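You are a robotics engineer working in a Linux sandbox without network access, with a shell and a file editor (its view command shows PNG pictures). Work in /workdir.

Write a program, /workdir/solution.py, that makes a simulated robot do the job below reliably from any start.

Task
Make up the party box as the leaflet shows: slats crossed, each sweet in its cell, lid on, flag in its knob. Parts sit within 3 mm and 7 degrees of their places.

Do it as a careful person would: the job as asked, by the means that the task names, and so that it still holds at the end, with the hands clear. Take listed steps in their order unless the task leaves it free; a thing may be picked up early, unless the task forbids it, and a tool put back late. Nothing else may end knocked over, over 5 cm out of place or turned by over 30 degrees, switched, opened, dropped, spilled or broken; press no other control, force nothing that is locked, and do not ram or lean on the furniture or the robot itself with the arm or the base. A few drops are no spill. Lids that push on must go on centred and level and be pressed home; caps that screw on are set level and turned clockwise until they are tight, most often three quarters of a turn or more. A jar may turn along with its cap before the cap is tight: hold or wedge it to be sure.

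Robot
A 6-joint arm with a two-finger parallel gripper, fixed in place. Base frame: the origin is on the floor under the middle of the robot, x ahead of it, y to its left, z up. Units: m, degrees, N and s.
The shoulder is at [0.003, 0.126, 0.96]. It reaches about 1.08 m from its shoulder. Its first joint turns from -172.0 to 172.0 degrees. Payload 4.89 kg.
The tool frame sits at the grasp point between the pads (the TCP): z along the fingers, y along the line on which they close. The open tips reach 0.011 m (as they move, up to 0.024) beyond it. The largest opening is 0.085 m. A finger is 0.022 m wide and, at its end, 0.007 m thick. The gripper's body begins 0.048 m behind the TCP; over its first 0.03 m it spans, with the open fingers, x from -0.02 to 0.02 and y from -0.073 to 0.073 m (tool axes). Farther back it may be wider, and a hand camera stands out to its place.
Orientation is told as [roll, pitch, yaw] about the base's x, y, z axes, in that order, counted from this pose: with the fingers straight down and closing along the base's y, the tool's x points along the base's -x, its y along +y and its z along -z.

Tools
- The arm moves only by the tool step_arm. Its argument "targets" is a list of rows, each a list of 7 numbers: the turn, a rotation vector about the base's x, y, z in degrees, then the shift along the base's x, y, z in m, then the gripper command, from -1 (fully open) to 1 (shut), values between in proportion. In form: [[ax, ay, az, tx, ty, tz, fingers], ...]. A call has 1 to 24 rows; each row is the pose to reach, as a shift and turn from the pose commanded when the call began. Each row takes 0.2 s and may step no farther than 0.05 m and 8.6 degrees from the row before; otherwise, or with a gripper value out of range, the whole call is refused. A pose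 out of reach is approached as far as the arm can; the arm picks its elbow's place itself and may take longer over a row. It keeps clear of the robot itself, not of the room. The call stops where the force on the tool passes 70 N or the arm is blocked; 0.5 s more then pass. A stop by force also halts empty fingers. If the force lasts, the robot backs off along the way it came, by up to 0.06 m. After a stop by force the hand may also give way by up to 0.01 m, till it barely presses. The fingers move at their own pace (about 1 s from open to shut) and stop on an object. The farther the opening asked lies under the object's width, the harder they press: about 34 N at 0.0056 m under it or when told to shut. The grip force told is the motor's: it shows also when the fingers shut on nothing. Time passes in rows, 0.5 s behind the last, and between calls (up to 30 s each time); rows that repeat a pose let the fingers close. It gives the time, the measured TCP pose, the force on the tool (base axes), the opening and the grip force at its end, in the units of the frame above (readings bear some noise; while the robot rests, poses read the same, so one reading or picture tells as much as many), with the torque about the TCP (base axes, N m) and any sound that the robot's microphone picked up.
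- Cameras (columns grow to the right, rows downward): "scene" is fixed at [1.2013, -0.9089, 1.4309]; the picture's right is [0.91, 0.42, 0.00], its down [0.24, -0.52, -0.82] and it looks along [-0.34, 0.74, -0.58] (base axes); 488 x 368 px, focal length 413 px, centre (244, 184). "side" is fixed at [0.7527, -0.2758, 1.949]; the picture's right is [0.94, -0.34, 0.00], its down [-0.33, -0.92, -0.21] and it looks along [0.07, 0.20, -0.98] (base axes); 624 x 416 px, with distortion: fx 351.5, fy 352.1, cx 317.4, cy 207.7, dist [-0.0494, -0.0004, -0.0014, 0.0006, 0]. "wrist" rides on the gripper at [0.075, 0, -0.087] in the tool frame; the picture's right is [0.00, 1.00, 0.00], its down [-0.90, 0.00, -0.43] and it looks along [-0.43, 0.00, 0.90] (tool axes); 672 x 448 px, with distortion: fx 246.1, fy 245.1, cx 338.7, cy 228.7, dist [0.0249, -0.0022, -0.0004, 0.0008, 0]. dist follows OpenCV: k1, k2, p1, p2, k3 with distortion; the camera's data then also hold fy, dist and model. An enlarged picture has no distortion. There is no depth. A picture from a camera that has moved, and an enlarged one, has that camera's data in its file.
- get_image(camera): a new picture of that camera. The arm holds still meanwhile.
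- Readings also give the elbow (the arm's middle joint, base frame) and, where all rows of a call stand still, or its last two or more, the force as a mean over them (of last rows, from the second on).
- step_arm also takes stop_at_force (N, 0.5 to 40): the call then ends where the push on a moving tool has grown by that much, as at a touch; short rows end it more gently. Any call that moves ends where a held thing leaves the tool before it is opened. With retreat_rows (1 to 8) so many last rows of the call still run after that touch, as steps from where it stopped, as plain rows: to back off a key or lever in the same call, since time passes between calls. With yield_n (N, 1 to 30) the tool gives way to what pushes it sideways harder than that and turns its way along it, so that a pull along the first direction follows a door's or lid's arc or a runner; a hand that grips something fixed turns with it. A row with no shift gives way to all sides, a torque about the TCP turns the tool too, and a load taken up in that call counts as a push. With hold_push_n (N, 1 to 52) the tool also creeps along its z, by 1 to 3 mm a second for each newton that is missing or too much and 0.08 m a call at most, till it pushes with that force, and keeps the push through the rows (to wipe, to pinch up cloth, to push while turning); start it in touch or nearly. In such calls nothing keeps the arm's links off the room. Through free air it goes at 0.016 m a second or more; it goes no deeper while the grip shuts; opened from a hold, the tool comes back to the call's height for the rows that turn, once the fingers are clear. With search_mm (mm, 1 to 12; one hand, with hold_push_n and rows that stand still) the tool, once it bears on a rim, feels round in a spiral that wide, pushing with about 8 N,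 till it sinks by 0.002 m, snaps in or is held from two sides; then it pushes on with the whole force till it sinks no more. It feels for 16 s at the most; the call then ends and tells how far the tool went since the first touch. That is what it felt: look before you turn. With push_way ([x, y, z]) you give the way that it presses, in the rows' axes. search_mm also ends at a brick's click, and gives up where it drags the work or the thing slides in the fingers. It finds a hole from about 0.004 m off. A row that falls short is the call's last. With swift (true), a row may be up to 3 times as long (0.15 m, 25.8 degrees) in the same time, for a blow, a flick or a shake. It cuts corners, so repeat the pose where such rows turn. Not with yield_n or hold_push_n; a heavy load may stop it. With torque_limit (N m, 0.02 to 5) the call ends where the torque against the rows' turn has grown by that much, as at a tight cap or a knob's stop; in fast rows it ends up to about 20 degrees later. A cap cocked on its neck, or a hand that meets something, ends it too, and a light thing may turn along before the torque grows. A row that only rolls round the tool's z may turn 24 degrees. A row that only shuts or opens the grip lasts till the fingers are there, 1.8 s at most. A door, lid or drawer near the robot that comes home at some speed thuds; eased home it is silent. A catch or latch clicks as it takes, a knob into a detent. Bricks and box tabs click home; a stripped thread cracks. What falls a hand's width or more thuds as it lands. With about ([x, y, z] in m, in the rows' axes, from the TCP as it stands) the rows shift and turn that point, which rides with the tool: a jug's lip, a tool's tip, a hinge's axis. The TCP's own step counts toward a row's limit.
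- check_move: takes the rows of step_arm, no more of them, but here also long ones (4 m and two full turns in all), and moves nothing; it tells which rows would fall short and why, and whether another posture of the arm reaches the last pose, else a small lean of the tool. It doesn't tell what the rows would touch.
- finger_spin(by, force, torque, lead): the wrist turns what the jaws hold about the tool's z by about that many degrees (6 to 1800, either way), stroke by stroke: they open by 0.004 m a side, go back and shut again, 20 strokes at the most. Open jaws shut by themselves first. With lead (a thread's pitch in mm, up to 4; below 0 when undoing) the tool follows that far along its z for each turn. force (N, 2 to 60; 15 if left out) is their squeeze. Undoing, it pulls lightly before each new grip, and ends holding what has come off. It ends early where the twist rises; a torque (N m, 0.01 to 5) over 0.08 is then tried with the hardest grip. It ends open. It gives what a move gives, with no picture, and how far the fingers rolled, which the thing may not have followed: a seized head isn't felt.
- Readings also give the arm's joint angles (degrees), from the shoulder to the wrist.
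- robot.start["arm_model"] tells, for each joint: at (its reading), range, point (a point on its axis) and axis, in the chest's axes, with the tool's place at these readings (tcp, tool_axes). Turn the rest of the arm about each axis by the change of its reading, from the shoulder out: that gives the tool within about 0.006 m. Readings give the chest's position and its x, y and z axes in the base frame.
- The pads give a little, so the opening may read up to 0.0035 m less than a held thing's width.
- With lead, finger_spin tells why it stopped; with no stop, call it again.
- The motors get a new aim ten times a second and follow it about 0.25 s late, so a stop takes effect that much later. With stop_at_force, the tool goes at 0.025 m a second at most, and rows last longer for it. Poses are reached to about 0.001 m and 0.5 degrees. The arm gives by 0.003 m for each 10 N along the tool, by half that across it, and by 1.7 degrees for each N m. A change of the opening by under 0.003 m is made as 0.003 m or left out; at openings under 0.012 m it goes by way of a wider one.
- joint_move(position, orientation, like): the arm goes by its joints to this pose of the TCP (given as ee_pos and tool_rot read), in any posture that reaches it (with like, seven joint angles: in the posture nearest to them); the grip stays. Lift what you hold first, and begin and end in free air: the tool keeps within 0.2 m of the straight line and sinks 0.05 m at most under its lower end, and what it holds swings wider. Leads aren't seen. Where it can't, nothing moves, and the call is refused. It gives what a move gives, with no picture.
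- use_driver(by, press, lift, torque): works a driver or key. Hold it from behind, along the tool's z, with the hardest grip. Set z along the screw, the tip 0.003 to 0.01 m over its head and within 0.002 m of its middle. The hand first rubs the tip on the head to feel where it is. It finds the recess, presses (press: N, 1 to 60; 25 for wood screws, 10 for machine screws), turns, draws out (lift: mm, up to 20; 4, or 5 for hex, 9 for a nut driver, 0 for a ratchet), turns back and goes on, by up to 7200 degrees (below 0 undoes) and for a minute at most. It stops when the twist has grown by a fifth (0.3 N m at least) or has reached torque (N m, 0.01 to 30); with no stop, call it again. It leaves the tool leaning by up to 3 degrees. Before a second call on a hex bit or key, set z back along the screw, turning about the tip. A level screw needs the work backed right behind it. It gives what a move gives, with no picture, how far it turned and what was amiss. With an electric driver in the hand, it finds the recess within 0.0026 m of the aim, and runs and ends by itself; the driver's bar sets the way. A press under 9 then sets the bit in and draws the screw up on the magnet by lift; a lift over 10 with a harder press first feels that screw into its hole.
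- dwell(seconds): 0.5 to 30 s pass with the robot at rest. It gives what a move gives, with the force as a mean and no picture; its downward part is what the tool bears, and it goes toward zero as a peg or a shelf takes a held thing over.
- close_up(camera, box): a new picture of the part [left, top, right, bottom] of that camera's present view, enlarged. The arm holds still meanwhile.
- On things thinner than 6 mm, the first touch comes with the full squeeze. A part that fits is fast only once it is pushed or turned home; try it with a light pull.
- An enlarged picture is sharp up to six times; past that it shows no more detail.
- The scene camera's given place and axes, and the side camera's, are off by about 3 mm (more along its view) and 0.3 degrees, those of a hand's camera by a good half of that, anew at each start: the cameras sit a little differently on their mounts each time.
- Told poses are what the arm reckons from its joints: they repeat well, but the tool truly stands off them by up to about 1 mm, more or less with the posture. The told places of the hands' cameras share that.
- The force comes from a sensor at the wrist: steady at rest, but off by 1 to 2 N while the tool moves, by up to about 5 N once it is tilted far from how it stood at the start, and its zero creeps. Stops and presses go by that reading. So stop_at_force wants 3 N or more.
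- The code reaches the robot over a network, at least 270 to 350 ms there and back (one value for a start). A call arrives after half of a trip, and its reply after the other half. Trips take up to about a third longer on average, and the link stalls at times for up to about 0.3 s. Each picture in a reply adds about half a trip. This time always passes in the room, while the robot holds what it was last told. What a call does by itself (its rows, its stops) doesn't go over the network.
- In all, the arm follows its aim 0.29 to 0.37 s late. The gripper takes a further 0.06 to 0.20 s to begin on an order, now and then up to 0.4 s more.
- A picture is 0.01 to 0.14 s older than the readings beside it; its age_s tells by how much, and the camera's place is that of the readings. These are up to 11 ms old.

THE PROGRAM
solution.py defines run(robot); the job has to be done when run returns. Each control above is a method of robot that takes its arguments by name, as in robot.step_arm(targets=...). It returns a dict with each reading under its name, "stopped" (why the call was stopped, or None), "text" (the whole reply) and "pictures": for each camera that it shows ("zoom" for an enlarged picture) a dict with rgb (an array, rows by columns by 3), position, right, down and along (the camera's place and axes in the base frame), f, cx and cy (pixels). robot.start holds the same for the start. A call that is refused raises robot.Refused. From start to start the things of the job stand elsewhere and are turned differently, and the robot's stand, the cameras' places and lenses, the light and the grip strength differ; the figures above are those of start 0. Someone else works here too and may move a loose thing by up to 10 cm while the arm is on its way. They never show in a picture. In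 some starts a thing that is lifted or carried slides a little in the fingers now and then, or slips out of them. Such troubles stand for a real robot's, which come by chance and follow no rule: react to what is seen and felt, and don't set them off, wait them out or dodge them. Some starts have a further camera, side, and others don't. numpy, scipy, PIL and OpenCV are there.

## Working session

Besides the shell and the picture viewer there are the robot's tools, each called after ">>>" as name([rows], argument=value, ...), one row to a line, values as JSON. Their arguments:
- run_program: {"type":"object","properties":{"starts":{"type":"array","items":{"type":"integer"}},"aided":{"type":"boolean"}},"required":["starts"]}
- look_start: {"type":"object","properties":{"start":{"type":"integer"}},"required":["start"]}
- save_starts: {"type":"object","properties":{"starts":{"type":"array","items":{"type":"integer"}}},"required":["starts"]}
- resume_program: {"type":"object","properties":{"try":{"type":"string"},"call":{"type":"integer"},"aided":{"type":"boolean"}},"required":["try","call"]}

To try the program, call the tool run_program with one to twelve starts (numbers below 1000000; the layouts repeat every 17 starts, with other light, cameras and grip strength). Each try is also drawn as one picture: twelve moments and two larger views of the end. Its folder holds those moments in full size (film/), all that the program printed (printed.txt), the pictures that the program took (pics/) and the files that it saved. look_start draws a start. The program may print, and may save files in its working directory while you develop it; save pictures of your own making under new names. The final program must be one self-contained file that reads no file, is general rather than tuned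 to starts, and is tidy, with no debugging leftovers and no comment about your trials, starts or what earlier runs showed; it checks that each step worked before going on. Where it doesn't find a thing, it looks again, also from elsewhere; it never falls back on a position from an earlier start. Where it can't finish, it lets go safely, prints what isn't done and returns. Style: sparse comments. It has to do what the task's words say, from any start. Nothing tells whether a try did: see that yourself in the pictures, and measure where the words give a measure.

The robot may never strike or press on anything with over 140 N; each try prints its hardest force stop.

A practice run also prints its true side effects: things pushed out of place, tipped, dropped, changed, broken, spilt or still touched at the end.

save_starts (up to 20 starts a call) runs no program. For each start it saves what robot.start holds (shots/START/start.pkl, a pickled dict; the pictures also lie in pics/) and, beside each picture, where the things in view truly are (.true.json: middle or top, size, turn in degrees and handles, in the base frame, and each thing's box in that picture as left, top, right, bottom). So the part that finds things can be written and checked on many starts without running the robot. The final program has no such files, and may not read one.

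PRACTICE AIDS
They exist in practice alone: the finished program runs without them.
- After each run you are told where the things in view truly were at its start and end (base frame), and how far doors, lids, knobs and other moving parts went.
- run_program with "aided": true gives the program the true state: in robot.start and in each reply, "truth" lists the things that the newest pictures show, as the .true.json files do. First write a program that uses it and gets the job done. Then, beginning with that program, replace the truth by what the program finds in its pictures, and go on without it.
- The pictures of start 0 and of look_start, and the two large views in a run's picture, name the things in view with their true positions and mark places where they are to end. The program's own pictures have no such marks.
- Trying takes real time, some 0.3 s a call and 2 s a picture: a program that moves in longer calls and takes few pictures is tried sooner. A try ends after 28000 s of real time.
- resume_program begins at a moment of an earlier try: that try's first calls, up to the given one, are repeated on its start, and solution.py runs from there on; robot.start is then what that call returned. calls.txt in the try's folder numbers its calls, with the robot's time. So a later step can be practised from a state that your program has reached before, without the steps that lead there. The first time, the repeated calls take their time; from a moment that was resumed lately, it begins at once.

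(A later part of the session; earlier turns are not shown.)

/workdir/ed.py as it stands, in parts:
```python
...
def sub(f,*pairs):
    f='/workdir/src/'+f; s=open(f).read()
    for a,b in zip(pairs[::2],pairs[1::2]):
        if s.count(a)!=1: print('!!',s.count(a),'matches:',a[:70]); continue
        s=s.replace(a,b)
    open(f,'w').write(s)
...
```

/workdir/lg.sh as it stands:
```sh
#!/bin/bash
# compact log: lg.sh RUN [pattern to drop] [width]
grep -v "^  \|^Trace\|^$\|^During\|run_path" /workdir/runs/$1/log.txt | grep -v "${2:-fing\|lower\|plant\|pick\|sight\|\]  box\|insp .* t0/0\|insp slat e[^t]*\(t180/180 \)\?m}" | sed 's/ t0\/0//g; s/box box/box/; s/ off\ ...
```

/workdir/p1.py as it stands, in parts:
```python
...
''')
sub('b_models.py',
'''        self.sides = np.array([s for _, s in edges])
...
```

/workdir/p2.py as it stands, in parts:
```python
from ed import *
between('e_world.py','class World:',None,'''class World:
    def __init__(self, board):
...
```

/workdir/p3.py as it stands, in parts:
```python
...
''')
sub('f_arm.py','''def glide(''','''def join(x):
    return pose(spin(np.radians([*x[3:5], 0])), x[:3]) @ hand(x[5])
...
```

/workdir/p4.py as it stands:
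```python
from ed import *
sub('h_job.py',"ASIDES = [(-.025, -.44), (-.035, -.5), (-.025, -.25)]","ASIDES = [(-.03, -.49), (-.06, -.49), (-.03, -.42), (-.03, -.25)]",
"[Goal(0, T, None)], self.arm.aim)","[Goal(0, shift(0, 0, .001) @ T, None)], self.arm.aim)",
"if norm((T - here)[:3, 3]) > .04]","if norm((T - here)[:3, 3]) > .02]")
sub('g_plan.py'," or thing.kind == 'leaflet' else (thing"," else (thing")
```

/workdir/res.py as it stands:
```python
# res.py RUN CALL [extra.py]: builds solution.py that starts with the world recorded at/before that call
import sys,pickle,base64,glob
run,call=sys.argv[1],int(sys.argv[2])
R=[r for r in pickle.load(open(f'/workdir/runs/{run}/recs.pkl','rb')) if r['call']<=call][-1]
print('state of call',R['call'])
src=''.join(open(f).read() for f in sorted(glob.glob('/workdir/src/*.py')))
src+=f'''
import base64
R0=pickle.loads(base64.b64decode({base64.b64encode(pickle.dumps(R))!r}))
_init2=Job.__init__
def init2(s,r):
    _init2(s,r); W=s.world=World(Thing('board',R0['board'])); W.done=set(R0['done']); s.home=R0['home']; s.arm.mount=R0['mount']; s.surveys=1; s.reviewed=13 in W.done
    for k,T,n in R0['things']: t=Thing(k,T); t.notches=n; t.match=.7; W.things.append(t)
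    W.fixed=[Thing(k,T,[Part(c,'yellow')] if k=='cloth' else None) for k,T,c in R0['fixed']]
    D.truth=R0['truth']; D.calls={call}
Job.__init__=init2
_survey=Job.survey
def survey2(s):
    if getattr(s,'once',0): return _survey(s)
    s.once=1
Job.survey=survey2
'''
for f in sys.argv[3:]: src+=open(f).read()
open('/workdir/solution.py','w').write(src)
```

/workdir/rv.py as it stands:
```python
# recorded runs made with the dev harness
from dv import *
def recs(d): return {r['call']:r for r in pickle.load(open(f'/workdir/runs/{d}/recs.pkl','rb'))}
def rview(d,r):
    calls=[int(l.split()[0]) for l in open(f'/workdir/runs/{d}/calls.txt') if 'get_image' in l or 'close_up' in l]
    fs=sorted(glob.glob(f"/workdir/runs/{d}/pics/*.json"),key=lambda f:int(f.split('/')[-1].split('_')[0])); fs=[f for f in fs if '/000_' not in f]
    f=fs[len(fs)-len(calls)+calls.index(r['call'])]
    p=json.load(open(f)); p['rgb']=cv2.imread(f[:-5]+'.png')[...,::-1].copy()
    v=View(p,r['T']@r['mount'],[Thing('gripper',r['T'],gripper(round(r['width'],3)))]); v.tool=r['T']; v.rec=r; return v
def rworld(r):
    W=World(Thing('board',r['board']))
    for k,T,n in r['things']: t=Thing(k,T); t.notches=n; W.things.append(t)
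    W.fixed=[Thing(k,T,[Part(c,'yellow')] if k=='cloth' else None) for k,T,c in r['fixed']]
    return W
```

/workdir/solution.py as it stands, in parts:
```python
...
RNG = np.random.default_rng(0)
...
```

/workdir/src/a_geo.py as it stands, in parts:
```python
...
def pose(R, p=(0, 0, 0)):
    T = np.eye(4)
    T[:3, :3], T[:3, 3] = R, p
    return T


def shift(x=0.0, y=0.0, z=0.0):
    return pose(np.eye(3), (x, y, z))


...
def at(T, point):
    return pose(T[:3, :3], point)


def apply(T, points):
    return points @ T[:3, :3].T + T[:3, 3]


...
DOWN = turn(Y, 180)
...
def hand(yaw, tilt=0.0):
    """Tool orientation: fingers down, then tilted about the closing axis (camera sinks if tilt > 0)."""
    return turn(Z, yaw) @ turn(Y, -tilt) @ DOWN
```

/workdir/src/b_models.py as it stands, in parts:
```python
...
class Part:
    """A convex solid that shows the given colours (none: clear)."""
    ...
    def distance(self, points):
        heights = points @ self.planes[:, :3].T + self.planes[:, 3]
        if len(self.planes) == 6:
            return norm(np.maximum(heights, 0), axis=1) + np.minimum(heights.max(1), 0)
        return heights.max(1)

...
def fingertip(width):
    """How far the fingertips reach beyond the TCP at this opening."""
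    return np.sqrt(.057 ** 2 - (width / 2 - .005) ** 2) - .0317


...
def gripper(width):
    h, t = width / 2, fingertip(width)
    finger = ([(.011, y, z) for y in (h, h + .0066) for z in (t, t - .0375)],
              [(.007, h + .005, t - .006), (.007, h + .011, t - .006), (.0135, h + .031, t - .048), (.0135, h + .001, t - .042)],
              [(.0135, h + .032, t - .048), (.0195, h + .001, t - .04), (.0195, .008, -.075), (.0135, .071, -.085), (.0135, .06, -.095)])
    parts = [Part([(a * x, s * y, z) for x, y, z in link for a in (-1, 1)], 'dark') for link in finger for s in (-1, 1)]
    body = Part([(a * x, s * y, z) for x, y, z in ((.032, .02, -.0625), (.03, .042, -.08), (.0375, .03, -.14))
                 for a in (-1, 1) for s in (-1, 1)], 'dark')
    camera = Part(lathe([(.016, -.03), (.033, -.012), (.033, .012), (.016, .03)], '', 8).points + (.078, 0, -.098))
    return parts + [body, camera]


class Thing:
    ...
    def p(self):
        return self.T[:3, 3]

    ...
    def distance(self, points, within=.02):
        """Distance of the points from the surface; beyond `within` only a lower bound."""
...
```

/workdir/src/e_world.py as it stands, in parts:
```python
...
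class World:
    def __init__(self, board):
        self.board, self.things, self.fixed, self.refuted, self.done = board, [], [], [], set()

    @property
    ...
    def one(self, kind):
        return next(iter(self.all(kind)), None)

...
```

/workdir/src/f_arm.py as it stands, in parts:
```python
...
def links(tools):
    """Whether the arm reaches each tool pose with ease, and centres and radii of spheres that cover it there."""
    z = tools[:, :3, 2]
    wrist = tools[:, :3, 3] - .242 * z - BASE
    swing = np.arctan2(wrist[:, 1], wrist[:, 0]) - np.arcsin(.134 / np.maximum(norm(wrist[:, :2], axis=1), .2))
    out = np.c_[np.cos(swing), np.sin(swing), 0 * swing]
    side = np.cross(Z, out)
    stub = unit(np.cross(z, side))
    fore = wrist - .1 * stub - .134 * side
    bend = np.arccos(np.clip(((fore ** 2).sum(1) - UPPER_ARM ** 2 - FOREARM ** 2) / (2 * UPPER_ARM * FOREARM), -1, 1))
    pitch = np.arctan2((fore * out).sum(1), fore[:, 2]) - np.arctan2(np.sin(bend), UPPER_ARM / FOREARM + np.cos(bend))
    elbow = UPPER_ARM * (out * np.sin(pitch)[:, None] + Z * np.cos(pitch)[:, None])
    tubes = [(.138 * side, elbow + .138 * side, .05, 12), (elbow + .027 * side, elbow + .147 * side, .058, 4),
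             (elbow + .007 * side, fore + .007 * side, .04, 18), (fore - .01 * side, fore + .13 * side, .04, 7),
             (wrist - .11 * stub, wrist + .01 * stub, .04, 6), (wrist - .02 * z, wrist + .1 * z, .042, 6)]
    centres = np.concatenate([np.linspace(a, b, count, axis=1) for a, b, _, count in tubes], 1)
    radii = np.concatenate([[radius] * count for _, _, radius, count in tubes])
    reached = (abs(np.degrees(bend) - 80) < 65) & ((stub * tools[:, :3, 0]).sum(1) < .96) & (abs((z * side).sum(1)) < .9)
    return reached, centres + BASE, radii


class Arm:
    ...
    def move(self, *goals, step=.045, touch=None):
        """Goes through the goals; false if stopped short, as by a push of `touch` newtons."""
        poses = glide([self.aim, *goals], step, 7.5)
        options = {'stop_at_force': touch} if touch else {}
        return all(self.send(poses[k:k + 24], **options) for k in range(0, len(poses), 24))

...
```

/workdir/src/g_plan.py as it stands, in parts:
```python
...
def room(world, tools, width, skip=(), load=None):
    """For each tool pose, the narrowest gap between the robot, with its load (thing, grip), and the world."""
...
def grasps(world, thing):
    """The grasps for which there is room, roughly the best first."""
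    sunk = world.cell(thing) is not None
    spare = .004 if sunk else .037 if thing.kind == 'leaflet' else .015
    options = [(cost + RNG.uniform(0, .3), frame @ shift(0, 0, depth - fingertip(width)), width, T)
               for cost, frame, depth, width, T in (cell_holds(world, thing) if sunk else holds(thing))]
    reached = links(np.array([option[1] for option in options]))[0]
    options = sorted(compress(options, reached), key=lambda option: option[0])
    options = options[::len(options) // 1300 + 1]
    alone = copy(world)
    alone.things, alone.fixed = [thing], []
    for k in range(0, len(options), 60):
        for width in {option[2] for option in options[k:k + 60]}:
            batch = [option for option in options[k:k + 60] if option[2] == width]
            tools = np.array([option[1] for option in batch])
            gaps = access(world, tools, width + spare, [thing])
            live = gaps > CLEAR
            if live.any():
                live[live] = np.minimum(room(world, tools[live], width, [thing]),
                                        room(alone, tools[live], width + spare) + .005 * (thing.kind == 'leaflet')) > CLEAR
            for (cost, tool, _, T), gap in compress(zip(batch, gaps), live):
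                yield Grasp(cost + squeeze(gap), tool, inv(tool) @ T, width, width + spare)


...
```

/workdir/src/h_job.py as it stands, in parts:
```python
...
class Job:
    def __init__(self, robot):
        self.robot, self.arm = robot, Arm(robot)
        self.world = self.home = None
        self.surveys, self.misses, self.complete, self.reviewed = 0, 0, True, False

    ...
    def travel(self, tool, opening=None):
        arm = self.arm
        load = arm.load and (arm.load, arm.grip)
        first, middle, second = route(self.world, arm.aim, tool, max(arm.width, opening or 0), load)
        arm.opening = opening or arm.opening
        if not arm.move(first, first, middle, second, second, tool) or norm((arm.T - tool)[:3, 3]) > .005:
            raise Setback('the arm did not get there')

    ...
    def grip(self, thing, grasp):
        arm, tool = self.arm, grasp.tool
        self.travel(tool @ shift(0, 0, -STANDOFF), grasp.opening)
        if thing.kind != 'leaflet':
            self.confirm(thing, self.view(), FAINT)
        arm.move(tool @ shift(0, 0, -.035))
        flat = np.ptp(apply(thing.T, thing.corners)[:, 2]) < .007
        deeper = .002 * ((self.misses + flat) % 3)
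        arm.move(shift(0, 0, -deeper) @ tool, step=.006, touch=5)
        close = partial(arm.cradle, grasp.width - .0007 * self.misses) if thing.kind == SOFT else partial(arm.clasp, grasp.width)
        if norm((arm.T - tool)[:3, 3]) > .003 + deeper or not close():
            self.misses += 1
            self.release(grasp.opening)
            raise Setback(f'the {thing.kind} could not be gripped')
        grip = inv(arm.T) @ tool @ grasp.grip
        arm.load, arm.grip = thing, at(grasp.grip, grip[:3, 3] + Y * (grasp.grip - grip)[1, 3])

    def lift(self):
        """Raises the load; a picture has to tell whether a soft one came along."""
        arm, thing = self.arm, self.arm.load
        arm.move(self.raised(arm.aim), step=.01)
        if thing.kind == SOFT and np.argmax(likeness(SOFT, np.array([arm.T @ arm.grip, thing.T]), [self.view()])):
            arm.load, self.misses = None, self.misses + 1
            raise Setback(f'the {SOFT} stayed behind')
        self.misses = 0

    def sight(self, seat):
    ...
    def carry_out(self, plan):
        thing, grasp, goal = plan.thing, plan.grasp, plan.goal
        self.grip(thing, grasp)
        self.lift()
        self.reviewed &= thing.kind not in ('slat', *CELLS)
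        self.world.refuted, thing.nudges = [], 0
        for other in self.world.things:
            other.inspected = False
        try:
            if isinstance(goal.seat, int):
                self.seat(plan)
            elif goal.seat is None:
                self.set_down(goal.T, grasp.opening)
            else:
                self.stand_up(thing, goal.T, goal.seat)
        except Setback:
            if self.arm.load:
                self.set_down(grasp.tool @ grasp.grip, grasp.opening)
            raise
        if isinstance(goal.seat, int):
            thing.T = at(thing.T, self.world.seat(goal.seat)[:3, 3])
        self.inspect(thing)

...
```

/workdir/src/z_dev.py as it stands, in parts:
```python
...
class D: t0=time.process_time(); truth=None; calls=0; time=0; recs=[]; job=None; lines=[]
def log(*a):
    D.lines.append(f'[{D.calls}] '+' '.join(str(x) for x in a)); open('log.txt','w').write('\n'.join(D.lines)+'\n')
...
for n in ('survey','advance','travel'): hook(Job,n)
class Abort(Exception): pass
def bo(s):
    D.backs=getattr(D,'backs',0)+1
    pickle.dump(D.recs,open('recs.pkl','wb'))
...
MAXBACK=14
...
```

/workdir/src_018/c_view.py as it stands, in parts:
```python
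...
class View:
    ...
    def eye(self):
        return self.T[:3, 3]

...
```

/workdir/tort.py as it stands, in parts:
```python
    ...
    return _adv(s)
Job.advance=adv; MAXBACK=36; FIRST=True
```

>>> resume_program(try="042_start7", call=713, aided=false)

```text
start 7: the program ran to its end; ended at 1826 s after 1 calls; force stops 0; side effects: sweets morango0 broken; picture: runs/044_start7/film.png
truly, at the start (base frame, m): divider slat middle [0.81, 0.165, 0.764], turned -180.0 degrees; divider slat middle [0.81, 0.205, 0.764], turned -180.0 degrees; divider slat middle [0.81, 0.245, 0.764], turned -180.0 degrees; divider slat middle [0.81, 0.285, 0.764], turned -180.0 degrees; chocolate sweet middle [1.018, 0.051, 0.757], turned -169.0 degrees; chocolate sweet middle [0.825, 0.08, 0.769], turned -103.0 degrees; chocolate sweet middle [0.749, 0.012, 0.769], turned 110.0 degrees; chocolate sweet middle [0.951, -0.369, 0.769], turned -61.0 degrees; coconut sweet middle [1.039, -0.079, 0.757], turned 134.0 degrees; coconut sweet middle [0.806, 0.01, 0.769], turned -97.0 degrees; peanut fudge middle [0.87, 0.025, 0.768], turned 90.0 degrees; peanut fudge middle [0.749, 0.333, 0.756], turned 12.0 degrees; strawberry sweet middle [0.852, 0.328, 0.757], turned -1.0 degrees; window lid middle [0.766, -0.497, 0.785], turned -69.0 degrees; little flag middle [0.76, -0.292, 0.794], turned 90.0 degrees; yellow t-shirt middle [0.562, 0.246, 0.772], its own corners (two of the hem, then the upper outer ends) [[0.641, 0.25, 0.741], [0.569, 0.242, 0.741], [0.513, 0.344, 0.741], [0.617, 0.169, 0.741]], the middle of its top edge [0.478, 0.269, 0.745], 20% lying open
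truly, at the end (base frame, m): divider slat middle [0.848, -0.131, 0.77], turned 90.0 degrees; divider slat middle [0.905, -0.132, 0.77], turned 90.0 degrees; divider slat middle [0.878, -0.102, 0.77], turned 180.0 degrees; divider slat middle [0.877, -0.159, 0.77], turned 180.0 degrees; chocolate sweet middle [0.934, -0.075, 0.775], turned -166.0 degrees; chocolate sweet middle [0.82, -0.187, 0.775], turned -123.0 degrees; chocolate sweet middle [0.933, -0.188, 0.775], turned 152.0 degrees; chocolate sweet middle [0.821, -0.076, 0.775], turned -106.0 degrees; coconut sweet middle [0.821, -0.131, 0.775], turned -139.0 degrees; coconut sweet middle [0.933, -0.132, 0.775], turned -101.0 degrees; peanut fudge middle [0.878, -0.075, 0.774], turned 77.0 degrees; peanut fudge middle [0.878, -0.187, 0.774], turned -5.0 degrees; strawberry sweet middle [0.877, -0.132, 0.775], turned -2.0 degrees; window lid middle [0.878, -0.13, 0.791], turned -90.0 degrees; little flag middle [0.847, -0.373, 0.769], turned 108.0 degrees; sweets box middle [0.877, -0.131, 0.768], turned 90.0 degrees
```

```bash
cd /workdir && ./lg.sh 044_start7 NONE
```

```text
[714] yaws []
[714] yaws []
[714] Traceback (most recent call last):
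[714] END [0, 1, 2, 3, 4, 5, 6, 7, 8, 9, 10, 11, 12, 13] t 1825.7 cpu 0
```

```bash
cd /workdir && python - <<'E'
from t24 import *
R=recs('042_start7'); W=rworld(R[712]); lid=W.one('lid'); top=lid.p+(0,0,.0675)
for tilt in (-90,-80,-70,-60):
  for yaw in range(0,360,30):
    zs=(-.03,-.07,-.12)
    T=np.array([at(hand(yaw,tilt),top+.04*Z)@shift(0,0,-z) for z in zs]); ok,c,r=links(T)
    if ok.any(): print(tilt,yaw,ok.astype(int),((c[...,2]-r).min(1)-W.board.p[2]).round(3),room(W,T,.019,[lid,W.one('box')]).round(3))
E
```

```text
-80 210 [1 0 0] [ 0.007 -0.001 -0.011] [-1. -1. -1.]
-80 270 [0 0 1] [0.09  0.083 0.075] [-1.   -1.    0.02]
-70 60 [0 0 1] [0.109 0.096 0.078] [-1.   -1.    0.02]
-70 120 [1 1 1] [0.051 0.036 0.018] [ 0.02   0.013 -0.011]
-70 210 [1 1 1] [0.057 0.041 0.022] [0.02  0.02  0.002]
-70 270 [0 1 1] [0.109 0.096 0.078] [-1.    0.02  0.02]
-60 60 [0 1 1] [0.127 0.107 0.082] [-1.     0.017  0.007]
-60 90 [1 1 1] [0.127 0.107 0.082] [0.02  0.017 0.008]
-60 120 [1 1 1] [0.098 0.077 0.05 ] [0.02  0.017 0.006]
-60 210 [1 1 1] [0.107 0.084 0.056] [0.02  0.017 0.006]
-60 240 [1 1 1] [0.127 0.107 0.082] [0.02  0.017 0.006]
-60 270 [1 1 1] [0.127 0.107 0.082] [0.02  0.017 0.009]
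```

```bash
cd /workdir && cat > /tmp/x.py <<'E'
def work(s):
    A,W=s.arm,s.world; A.move(shift(0,0,.08)@A.aim,step=.015); lid=W.one('lid'); top=lid.p+(0,0,.0675)
    rim=top+np.array([(.012*np.cos(a),.012*np.sin(a),0) for a in np.arange(0,6.28,.2)])
    for y in (0,.03):
      for z in (-.03,-.045,-.06,-.075,-.09,-.11,-.13):
        P=lambda h: shift(0,0,h)@at(hand(120,-65),top)@shift(0,-y,-z)
        s.travel(P(.075),.019); A.move(P(.012),step=.004,touch=4); Q=apply(inv(A.T),rim); G=Thing('g',np.eye(4),gripper(.019))
        log('probe',y,z,(Q[np.argmax(Q[:,0])]*1000).round(1),'model gap %.1f'%(1000*G.distance(Q,.1).min()),D.last['ft_force'],bool(D.last['stopped'])); A.move(P(.075))
    raise Abort()
Job.work=work; MAXBACK=0
E
python res.py 042_start7 713 /tmp/x.py
```

```text
state of call 712
```

>>> resume_program(try="042_start7", call=713, aided=false)

```text
start 7: the program ran to its end; ended at 1926 s after 43 calls; force stops 0; side effects: sweets morango0 broken; picture: runs/045_start7/film.png
truly, at the start (base frame, m): divider slat middle [0.81, 0.165, 0.764], turned -180.0 degrees; divider slat middle [0.81, 0.205, 0.764], turned -180.0 degrees; divider slat middle [0.81, 0.245, 0.764], turned -180.0 degrees; divider slat middle [0.81, 0.285, 0.764], turned -180.0 degrees; chocolate sweet middle [1.018, 0.051, 0.757], turned -169.0 degrees; chocolate sweet middle [0.825, 0.08, 0.769], turned -103.0 degrees; chocolate sweet middle [0.749, 0.012, 0.769], turned 110.0 degrees; chocolate sweet middle [0.951, -0.369, 0.769], turned -61.0 degrees; coconut sweet middle [1.039, -0.079, 0.757], turned 134.0 degrees; coconut sweet middle [0.806, 0.01, 0.769], turned -97.0 degrees; peanut fudge middle [0.87, 0.025, 0.768], turned 90.0 degrees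; peanut fudge middle [0.749, 0.333, 0.756], turned 12.0 degrees; strawberry sweet middle [0.852, 0.328, 0.757], turned -1.0 degrees; window lid middle [0.766, -0.497, 0.785], turned -69.0 degrees; little flag middle [0.76, -0.292, 0.794], turned 90.0 degrees; yellow t-shirt middle [0.562, 0.246, 0.772], its own corners (two of the hem, then the upper outer ends) [[0.641, 0.25, 0.741], [0.569, 0.242, 0.741], [0.513, 0.344, 0.741], [0.617, 0.169, 0.741]], the middle of its top edge [0.478, 0.269, 0.745], 20% lying open
truly, at the end (base frame, m): divider slat middle [0.863, -0.133, 0.77], turned 89.0 degrees; divider slat middle [0.92, -0.134, 0.77], turned 89.0 degrees; divider slat middle [0.892, -0.104, 0.77], turned 179.0 degrees; divider slat middle [0.891, -0.161, 0.77], turned 179.0 degrees; chocolate sweet middle [0.948, -0.078, 0.775], turned -166.0 degrees; chocolate sweet middle [0.834, -0.189, 0.775], turned -123.0 degrees; chocolate sweet middle [0.947, -0.19, 0.775], turned 152.0 degrees; chocolate sweet middle [0.835, -0.078, 0.775], turned -106.0 degrees; coconut sweet middle [0.835, -0.133, 0.775], turned -140.0 degrees; coconut sweet middle [0.948, -0.134, 0.775], turned -101.0 degrees; peanut fudge middle [0.892, -0.077, 0.774], turned 77.0 degrees; peanut fudge middle [0.892, -0.189, 0.774], turned -5.0 degrees; strawberry sweet middle [0.891, -0.134, 0.775], turned -3.0 degrees; window lid middle [0.893, -0.133, 0.791], turned -91.0 degrees; little flag middle [0.847, -0.373, 0.769], turned 108.0 degrees; sweets box middle [0.892, -0.133, 0.768], turned 89.0 degrees
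```

```bash
cd /workdir && ./lg.sh 045_start7 NONE
```

```text
[716] probe 0 -0.03 [ -8.4   0.  -12.9] model gap -2.3 [2.1, -0.6, -2.6] True
[719] probe 0 -0.045 [-11.9   0.2 -26.2] model gap -2.5 [2.2, -0.6, -2.5] True
[722] probe 0 -0.06 [-15.4   0.2 -38.7] model gap -1.3 [2.2, -0.9, -2.8] True
[725] probe 0 -0.075 [-21.4   0.8 -52.4] model gap -3.8 [2.1, -1.1, -2.3] True
[728] probe 0 -0.09 [-29.2   1.1 -62.3] model gap -1.9 [2.1, -0.8, -3.4] True
[731] probe 0 -0.11 [-48.2   0.3 -73.5] model gap 15.4 [2.2, -1.1, -2.7] True
[734] STOP stopped in row 6: the arm was blocked (forearm on something 
[734] probe 0 -0.13 [-63.7  -2.8 -85.5] model gap 30.0 [2.0, -0.7, -3.9] True
[737] probe 0.03 -0.03 [-10.2  30.4 -11.6] model gap -3.7 [2.4, -1.0, -2.8] True
[740] probe 0.03 -0.045 [-14.1  31.  -26.2] model gap -2.8 [2.1, -0.8, -3.7] True
[743] STOP stopped in row 16: the arm was blocked (forearm on something
[743] probe 0.03 -0.06 [-32.2  25.6 -29.7] model gap 11.5 [2.5, -0.9, -4.2] True
[746] STOP stopped in row 13: the arm was blocked (forearm on something
[746] probe 0.03 -0.075 [-33.3  32.5 -47.8] model gap 6.3 [2.4, -1.0, -3.8] True
[749] STOP stopped in row 11: the arm was blocked (forearm on something
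[749] probe 0.03 -0.09 [-48.4  25.9 -52.9] model gap 17.5 [2.7, -1.1, -4.0] True
[752] STOP stopped in row 9: the arm was blocked (forearm on something 
[752] probe 0.03 -0.11 [-52.4  31.8 -74.5] model gap 20.4 [2.2, -0.7, -3.9] True
[755] STOP stopped in row 6: the arm was blocked (forearm on something 
[755] probe 0.03 -0.13 [-71.8  30.7 -83.2] model gap 38.6 [2.6, -0.8, -4.0] True
[756] Traceback (most recent call last):
[756] END [0, 1, 2, 3, 4, 5, 6, 7, 8, 9, 10, 11, 12, 13] t 1925.6 cpu 0
```

```bash
cd /workdir && grep -m2 'blocked' runs/045_start7/log.txt runs/045_start7/printed.txt | cut -c1-200; python - <<'E'
from t24 import *
R=recs('042_start7'); W=rworld(R[712]); lid=W.one('lid'); top=lid.p+(0,0,.0675)
rim=top+np.array([(.012*np.cos(a),.012*np.sin(a),0) for a in np.arange(0,6.28,.2)])
H=hand(120,-65); k=np.argmax(apply(inv(H),rim)[:,0])
Ts=[pose(Rotation.from_euler('xyz',[-0.1,55.5,107.9],degrees=True).as_matrix(),[0.827,-0.3113,0.7992])@DOWN]
for q in ([-29.2,1.1,-62.3],[-48.2,.3,-73.5],[-63.7,-2.8,-85.5],[-32.2,25.6,-29.7],[-33.3,32.5,-47.8],[-48.4,25.9,-52.9],[-52.4,31.8,-74.5],[-71.8,30.7,-83.2]):
    Ts.append(at(H,rim[k])@shift(*-np.array(q)/1000))
for T in Ts:
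    ok,c,r=links(T[None]); c=c[0]; fore=c[34]; low=c[:,2]-r
    cam=apply(T,np.array([.078,0,-.098]))
    print(ok,'fore',fore.round(3),'low %.3f'%(low.min()-W.board.p[2]),'lid %.3f'%(lid.distance(c,.3)-r).min(),np.argmin(lid.distance(c,.3)-r),'cam-fore %.3f'%(norm(c[16:41]-cam,axis=1)-r[16:41]).min(),'grip-arm %.3f'%(Thing('g',T,gripper(.019)).distance(c[16:41],.3)-r[16:41]).min())
E
```

```text
runs/045_start7/log.txt:[734] STOP stopped in row 6: the arm was blocked (forearm on something 
runs/045_start7/log.txt:[743] STOP stopped in row 16: the arm was blocked (forearm on something
[ True] fore [ 0.645 -0.23   0.869] low 0.070 lid 0.035 52 cam-fore 0.143 grip-arm 0.032
[ True] fore [ 0.725 -0.14   0.846] low 0.046 lid 0.018 52 cam-fore 0.149 grip-arm 0.027
[ True] fore [ 0.732 -0.155  0.858] low 0.058 lid 0.020 41 cam-fore 0.150 grip-arm 0.028
[ True] fore [ 0.736 -0.17   0.867] low 0.066 lid 0.020 41 cam-fore 0.152 grip-arm 0.029
[ True] fore [ 0.737 -0.107  0.864] low 0.064 lid 0.033 37 cam-fore 0.145 grip-arm 0.026
[ True] fore [ 0.75  -0.118  0.857] low 0.057 lid 0.020 38 cam-fore 0.146 grip-arm 0.026
[ True] fore [ 0.748 -0.129  0.868] low 0.068 lid 0.029 38 cam-fore 0.147 grip-arm 0.027
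[ True] fore [ 0.763 -0.144  0.862] low 0.062 lid 0.020 38 cam-fore 0.148 grip-arm 0.027
[ True] fore [ 0.768 -0.157  0.876] low 0.075 lid 0.028 41 cam-fore 0.150 grip-arm 0.028
```

View /workdir/runs/045_start7/film/10_1797s.png

```text
The path /workdir/runs/045_start7/film/10_1797s.png does not exist. Please provide a valid path.
```

```bash
cd /workdir && python - <<'E'
from ed import *
sub('b_models.py','''    return parts + [body, camera]
''','''    collar = Part([(a * x, s * y, z) for x, y in ((.058, .03), (.03, .058)) for z in (-.086, -.14) for a in (-1, 1) for s in (-1, 1)])
    return parts + [body, camera, collar]
''')
sub('f_arm.py','(fore - .01 * side, fore + .13 * side, .04, 7)','(fore - .035 * side, fore + .13 * side, .042, 8)')
sub('e_world.py','''        self.board, self.things, self.fixed, self.refuted, self.done = board, [], [], [], set()
''','''        self.board, self.things, self.fixed, self.done = board, [], [], set()
        self.refuted, self.missed = [], []  # things that proved not to be there; tool poses that failed to grip
''')
sub('g_plan.py','''    options = [(cost + RNG.uniform(0, .3), frame @ shift(0, 0, depth - fingertip(width)), width, T)
''','''    options = [(cost + RNG.uniform(0, .3) + 2.5 * sum(norm((frame - tool)[:3, :3]) < .6 for tool in world.missed),
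                frame @ shift(0, 0, depth - fingertip(width)), width, T)
''')
sub('h_job.py','self.surveys, self.misses, self.complete, self.reviewed = 0, 0, True, False','self.surveys, self.complete, self.reviewed = 0, True, False',
'''        arm, tool = self.arm, grasp.tool
''','''        arm, tool, misses = self.arm, grasp.tool, len(self.world.missed)
''','deeper = .002 * ((self.misses + flat) % 3)','deeper = .002 * ((misses + flat) % 3)','.0007 * self.misses','.0007 * min(misses, 6)',
'''            self.misses += 1
''','''            self.world.missed.append(tool)
''','''            arm.load, self.misses = None, self.misses + 1
''','''            arm.load = None
            self.world.missed.append(thing.T @ inv(arm.grip))
''','''        self.misses = 0
''','''        self.world.refuted, self.world.missed = [], []
''','''        self.world.refuted, thing.nudges = [], 0
''','''        thing.nudges = 0
''')
sub('z_dev.py','class Abort(Exception): pass','''class Abort(Exception): pass
def print(*a): 
    if 'Starting' not in a[0]: __builtins__['print'](*a) if isinstance(__builtins__,dict) else __builtins__.print(*a)''')
E
sed -i 's/MAXBACK=36/MAXBACK=24/' tort.py; ./mk.sh; grep -n "misses" src/*.py | cut -c1-140; (cat tort.py; echo "UPTO=14; PICK=[14]; ROUNDS=8; SALT=20; FIRST=False") > /tmp/x.py; python res.py 042_start7 713 /tmp/x.py
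cat >> solution.py <<'E'
_w=Job.work
def w(s):
    if not hasattr(D,'up'): D.up=1; s.arm.move(shift(0,0,.08)@s.arm.aim,step=.015)
    _w(s)
Job.work=w
E
cat > tl.sh <<'E'
#!/bin/bash
# torture log
/workdir/lg.sh $1 | grep -v '\] survey 17\|insp \|Traceback' | sed 's/SETBACK in/SB/; s/ \[.\([a-z]*\) e/ [e/' | cut -c1-${2:-110}
E
chmod +x tl.sh
```

```text
1813 solution.py
src/h_job.py:138:        arm, tool, misses = self.arm, grasp.tool, len(self.world.missed)
src/h_job.py:144:        deeper = .002 * ((misses + flat) % 3)
src/h_job.py:146:        close = partial(arm.cradle, grasp.width - .0007 * min(misses, 6)) if thing.kind == SOFT else partial(arm.clasp, gra
state of call 712
```

>>> resume_program(try="042_start7", call=713, aided=true)

```text
start 7: the program ran to its end; ended at 4421 s after 920 calls; force stops 1, the hardest at 70 N; side effects: sweets morango0 broken; picture: runs/046_start7/film.png
truly, at the start (base frame, m): divider slat middle [0.81, 0.165, 0.764], turned -180.0 degrees; divider slat middle [0.81, 0.205, 0.764], turned -180.0 degrees; divider slat middle [0.81, 0.245, 0.764], turned -180.0 degrees; divider slat middle [0.81, 0.285, 0.764], turned -180.0 degrees; chocolate sweet middle [1.018, 0.051, 0.757], turned -169.0 degrees; chocolate sweet middle [0.825, 0.08, 0.769], turned -103.0 degrees; chocolate sweet middle [0.749, 0.012, 0.769], turned 110.0 degrees; chocolate sweet middle [0.951, -0.369, 0.769], turned -61.0 degrees; coconut sweet middle [1.039, -0.079, 0.757], turned 134.0 degrees; coconut sweet middle [0.806, 0.01, 0.769], turned -97.0 degrees; peanut fudge middle [0.87, 0.025, 0.768], turned 90.0 degrees; peanut fudge middle [0.749, 0.333, 0.756], turned 12.0 degrees; strawberry sweet middle [0.852, 0.328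, 0.757], turned -1.0 degrees; window lid middle [0.766, -0.497, 0.785], turned -69.0 degrees; little flag middle [0.76, -0.292, 0.794], turned 90.0 degrees; yellow t-shirt middle [0.562, 0.246, 0.772], its own corners (two of the hem, then the upper outer ends) [[0.641, 0.25, 0.741], [0.569, 0.242, 0.741], [0.513, 0.344, 0.741], [0.617, 0.169, 0.741]], the middle of its top edge [0.478, 0.269, 0.745], 20% lying open
truly, at the end (base frame, m): divider slat middle [0.848, -0.13, 0.77], turned 90.0 degrees; divider slat middle [0.905, -0.131, 0.77], turned 90.0 degrees; divider slat middle [0.878, -0.101, 0.77], turned 180.0 degrees; divider slat middle [0.877, -0.158, 0.77], turned 180.0 degrees; chocolate sweet middle [0.934, -0.074, 0.775], turned -166.0 degrees; chocolate sweet middle [0.82, -0.187, 0.775], turned -123.0 degrees; chocolate sweet middle [0.933, -0.187, 0.775], turned 152.0 degrees; chocolate sweet middle [0.821, -0.076, 0.775], turned -106.0 degrees; coconut sweet middle [0.821, -0.13, 0.775], turned -139.0 degrees; coconut sweet middle [0.933, -0.131, 0.775], turned -101.0 degrees; peanut fudge middle [0.878, -0.074, 0.774], turned 77.0 degrees; peanut fudge middle [0.878, -0.187, 0.774], turned -5.0 degrees; strawberry sweet middle [0.877, -0.131, 0.775], turned -2.0 degrees; window lid middle [0.877, -0.13, 0.791], turned -90.0 degrees; little flag middle [0.664, -0.397, 0.751], turned -180.0 degrees; sweets box middle [0.877, -0.131, 0.768], turned 90.0 degrees
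```

```bash
cd /workdir; ./tl.sh 046_start7 | head -60
```

```text
[719] == flag [ 0.861 -0.413  0.767] T87 -> 14 [ 0.878 -0.13   0.807] yaw 108,-91 tilt -39,48 c7.1
[746] INJECT drop flag [ 0.809 -0.418  0.852]
[773] == drag flag e0.3,0.8,0.7 y-0.2 t90/90 m0.93
[778] SB drag the flag had to be drawn clear [e0.3,0.8,0.7 y-0.2 t90/90 m0.93']
[804] == drag flag e0.3,1.0,0.9 y-0.2 t90/90 m0.92
[809] SB drag the flag had to be drawn clear [e0.3,1.0,0.9 y-0.2 t90/90 m0.92']
[835] == drag flag e0.2,0.5,3.5 y-0.4 t94/90 m0.89
[840] SB drag the flag had to be drawn clear [e0.2,0.5,3.5 y-0.4 t94/90 m0.89']
[866] == drag flag e0.2,0.9,1.3 y-0.1 t90/90 m0.92
[871] SB drag the flag had to be drawn clear [e0.2,0.9,1.3 y-0.1 t90/90 m0.92']
[898] == drag flag e0.4,0.9,1.7 y-0.1 t91/90 m0.91
[903] SB drag the flag had to be drawn clear [e0.4,0.9,1.7 y-0.1 t91/90 m0.91']
[928] == drag flag e0.5,0.0,0.8 y-0.1 t90/90 m0.92
[933] SB drag the flag had to be drawn clear [e0.5,0.0,0.8 y-0.1 t90/90 m0.92']
[960] == drag flag e0.6,0.1,0.9 y0.1 t90/90 m0.92
[965] SB drag the flag had to be drawn clear [e0.6,0.1,0.9 y0.1 t90/90 m0.92']
[992] == drag flag e0.1,0.6,0.7 y0.2 t90/90 m0.92
[996] STOP stopped in row 9: the force on the tool passed its limit at 
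[997] SB drag the flag had to be drawn clear [e0.1,0.6,0.7 y0.2 t90/90 m0.92']
[1023] == drag flag e0.6,0.3,0.6 y-0.4 t90/90 m0.92
[1028] SB drag the flag had to be drawn clear [e0.6,0.3,0.6 y-0.4 t90/90 m0.92']
[1055] == drag flag e0.5,0.6,1.0 y-0.2 t89/90 m0.91
[1060] SB drag the flag had to be drawn clear [e0.5,0.6,1.0 y-0.2 t89/90 m0.91']
[1087] == drag flag e0.1,0.8,1.4 y-0.5 t90/90 m0.91
[1092] SB drag the flag had to be drawn clear [e0.1,0.8,1.4 y-0.5 t90/90 m0.91']
[1118] == flag [ 0.825 -0.411  0.756] T91 -> None [ 0.744 -0.41   0.757] yaw -87,-87 tilt -1,-1 c13.1
[1134] == flag [ 0.744 -0.409  0.754] T90 -> 14 [ 0.878 -0.129  0.807] yaw -87,-1 tilt -10,80 c13.1
[1153] ROUND 1 ok: backs 12 t 1129
[1160] INJECT drop flag [ 0.901 -0.083  0.852]
[1182] == drag flag e3.1,-12.1,-16.7 y2.1 t110/90 m0.53
[1187] SB drag the flag had to be drawn clear [e3.1,-12.1,-16.7 y2.1 t110/90 m0.53']
[1208] == flag [ 0.884 -0.157  0.805] T90 -> 14 [ 0.878 -0.129  0.807] yaw -92,-1 tilt -10,80 c10.7
[1227] ROUND 2 ok: backs 2 t 188
[1234] INJECT drop flag [ 0.749 -0.443  0.852]
[1265] == leaflet [ 0.523 -0.62   0.741] T0 -> None [ 0.557 -0.131  0.741] yaw -90,-90 c0.4
[1283] == flag [ 0.728 -0.423  0.755] T90 -> 14 [ 0.877 -0.129  0.807] yaw -153,-1 tilt -60,30 c11.0
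[1303] ROUND 3 ok: backs 1 t 191
[1310] INJECT drop flag [ 0.909 -0.212  0.851]
[1313] SB travel the arm did not get there []
[1315] SB travel the arm did not get there []
[1341] == leaflet [ 0.556 -0.131  0.741] T0 -> None [ 0.527 -0.621  0.741] yaw -90,-90 c0.4
[1359] == drag flag e0.0,0.5,0.5 y-0.3 t91/90 m0.93
[1364] SB drag the flag had to be drawn clear [e0.0,0.5,0.5 y-0.3 t91/90 m0.93']
[1390] == flag [ 0.883 -0.241  0.753] T88 -> None [0.804 0.07  0.755] yaw -62,-82 tilt 2,2 c13.3
[1395] STOP stopped in row 1: the held thing left the tool; the commande
[1406] == flag [0.803 0.07  0.754] T89 -> 14 [ 0.877 -0.13   0.808] yaw -82,-1 tilt -9,80 c17.9
[1425] ROUND 4 ok: backs 2 t 301
[1432] INJECT drop flag [ 0.797 -0.073  0.852]
[1459] == flag [ 0.697 -0.309  0.755] T91 -> 14 [ 0.877 -0.131  0.807] yaw 61,-1 tilt -11,80 c13.1
[1477] ROUND 5 ok: backs 1 t 125
[1484] INJECT drop flag [ 0.704 -0.346  0.852]
[1511] == drag flag e0.3,1.1,0.8 y-0.1 t94/94 m0.88
[1516] SB drag the flag had to be drawn clear [e0.3,1.1,0.8 y-0.1 t94/94 m0.88']
[1544] == drag flag e0.0,0.4,0.2 y0.2 t90/90 m0.90
[1549] SB drag the flag had to be drawn clear [e0.0,0.4,0.2 y0.2 t90/90 m0.90']
[1565] survey 8 leaf 0.52 | lid 0.57 | flag 0.86 T92 | coco 0.48 | coco 0.45 | stra 0.44 | fudg 0.41 T154
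[1581] survey 8 coco 0.48 | coco 0.45 | stra 0.44 | fudg 0.41 T154 | leaf 0.39 | flag 0.79 T91
[1591] SB inspect_box the box is not where it was []
[1607] survey 9 leaf 0.55 | flag 0.81 T92 | choc 0.40 T73 | coco 0.49 | coco 0.47 | stra 0.48 T64 | fudg 0.43 
[1612] SB inspect_box the box is not where it was []
```

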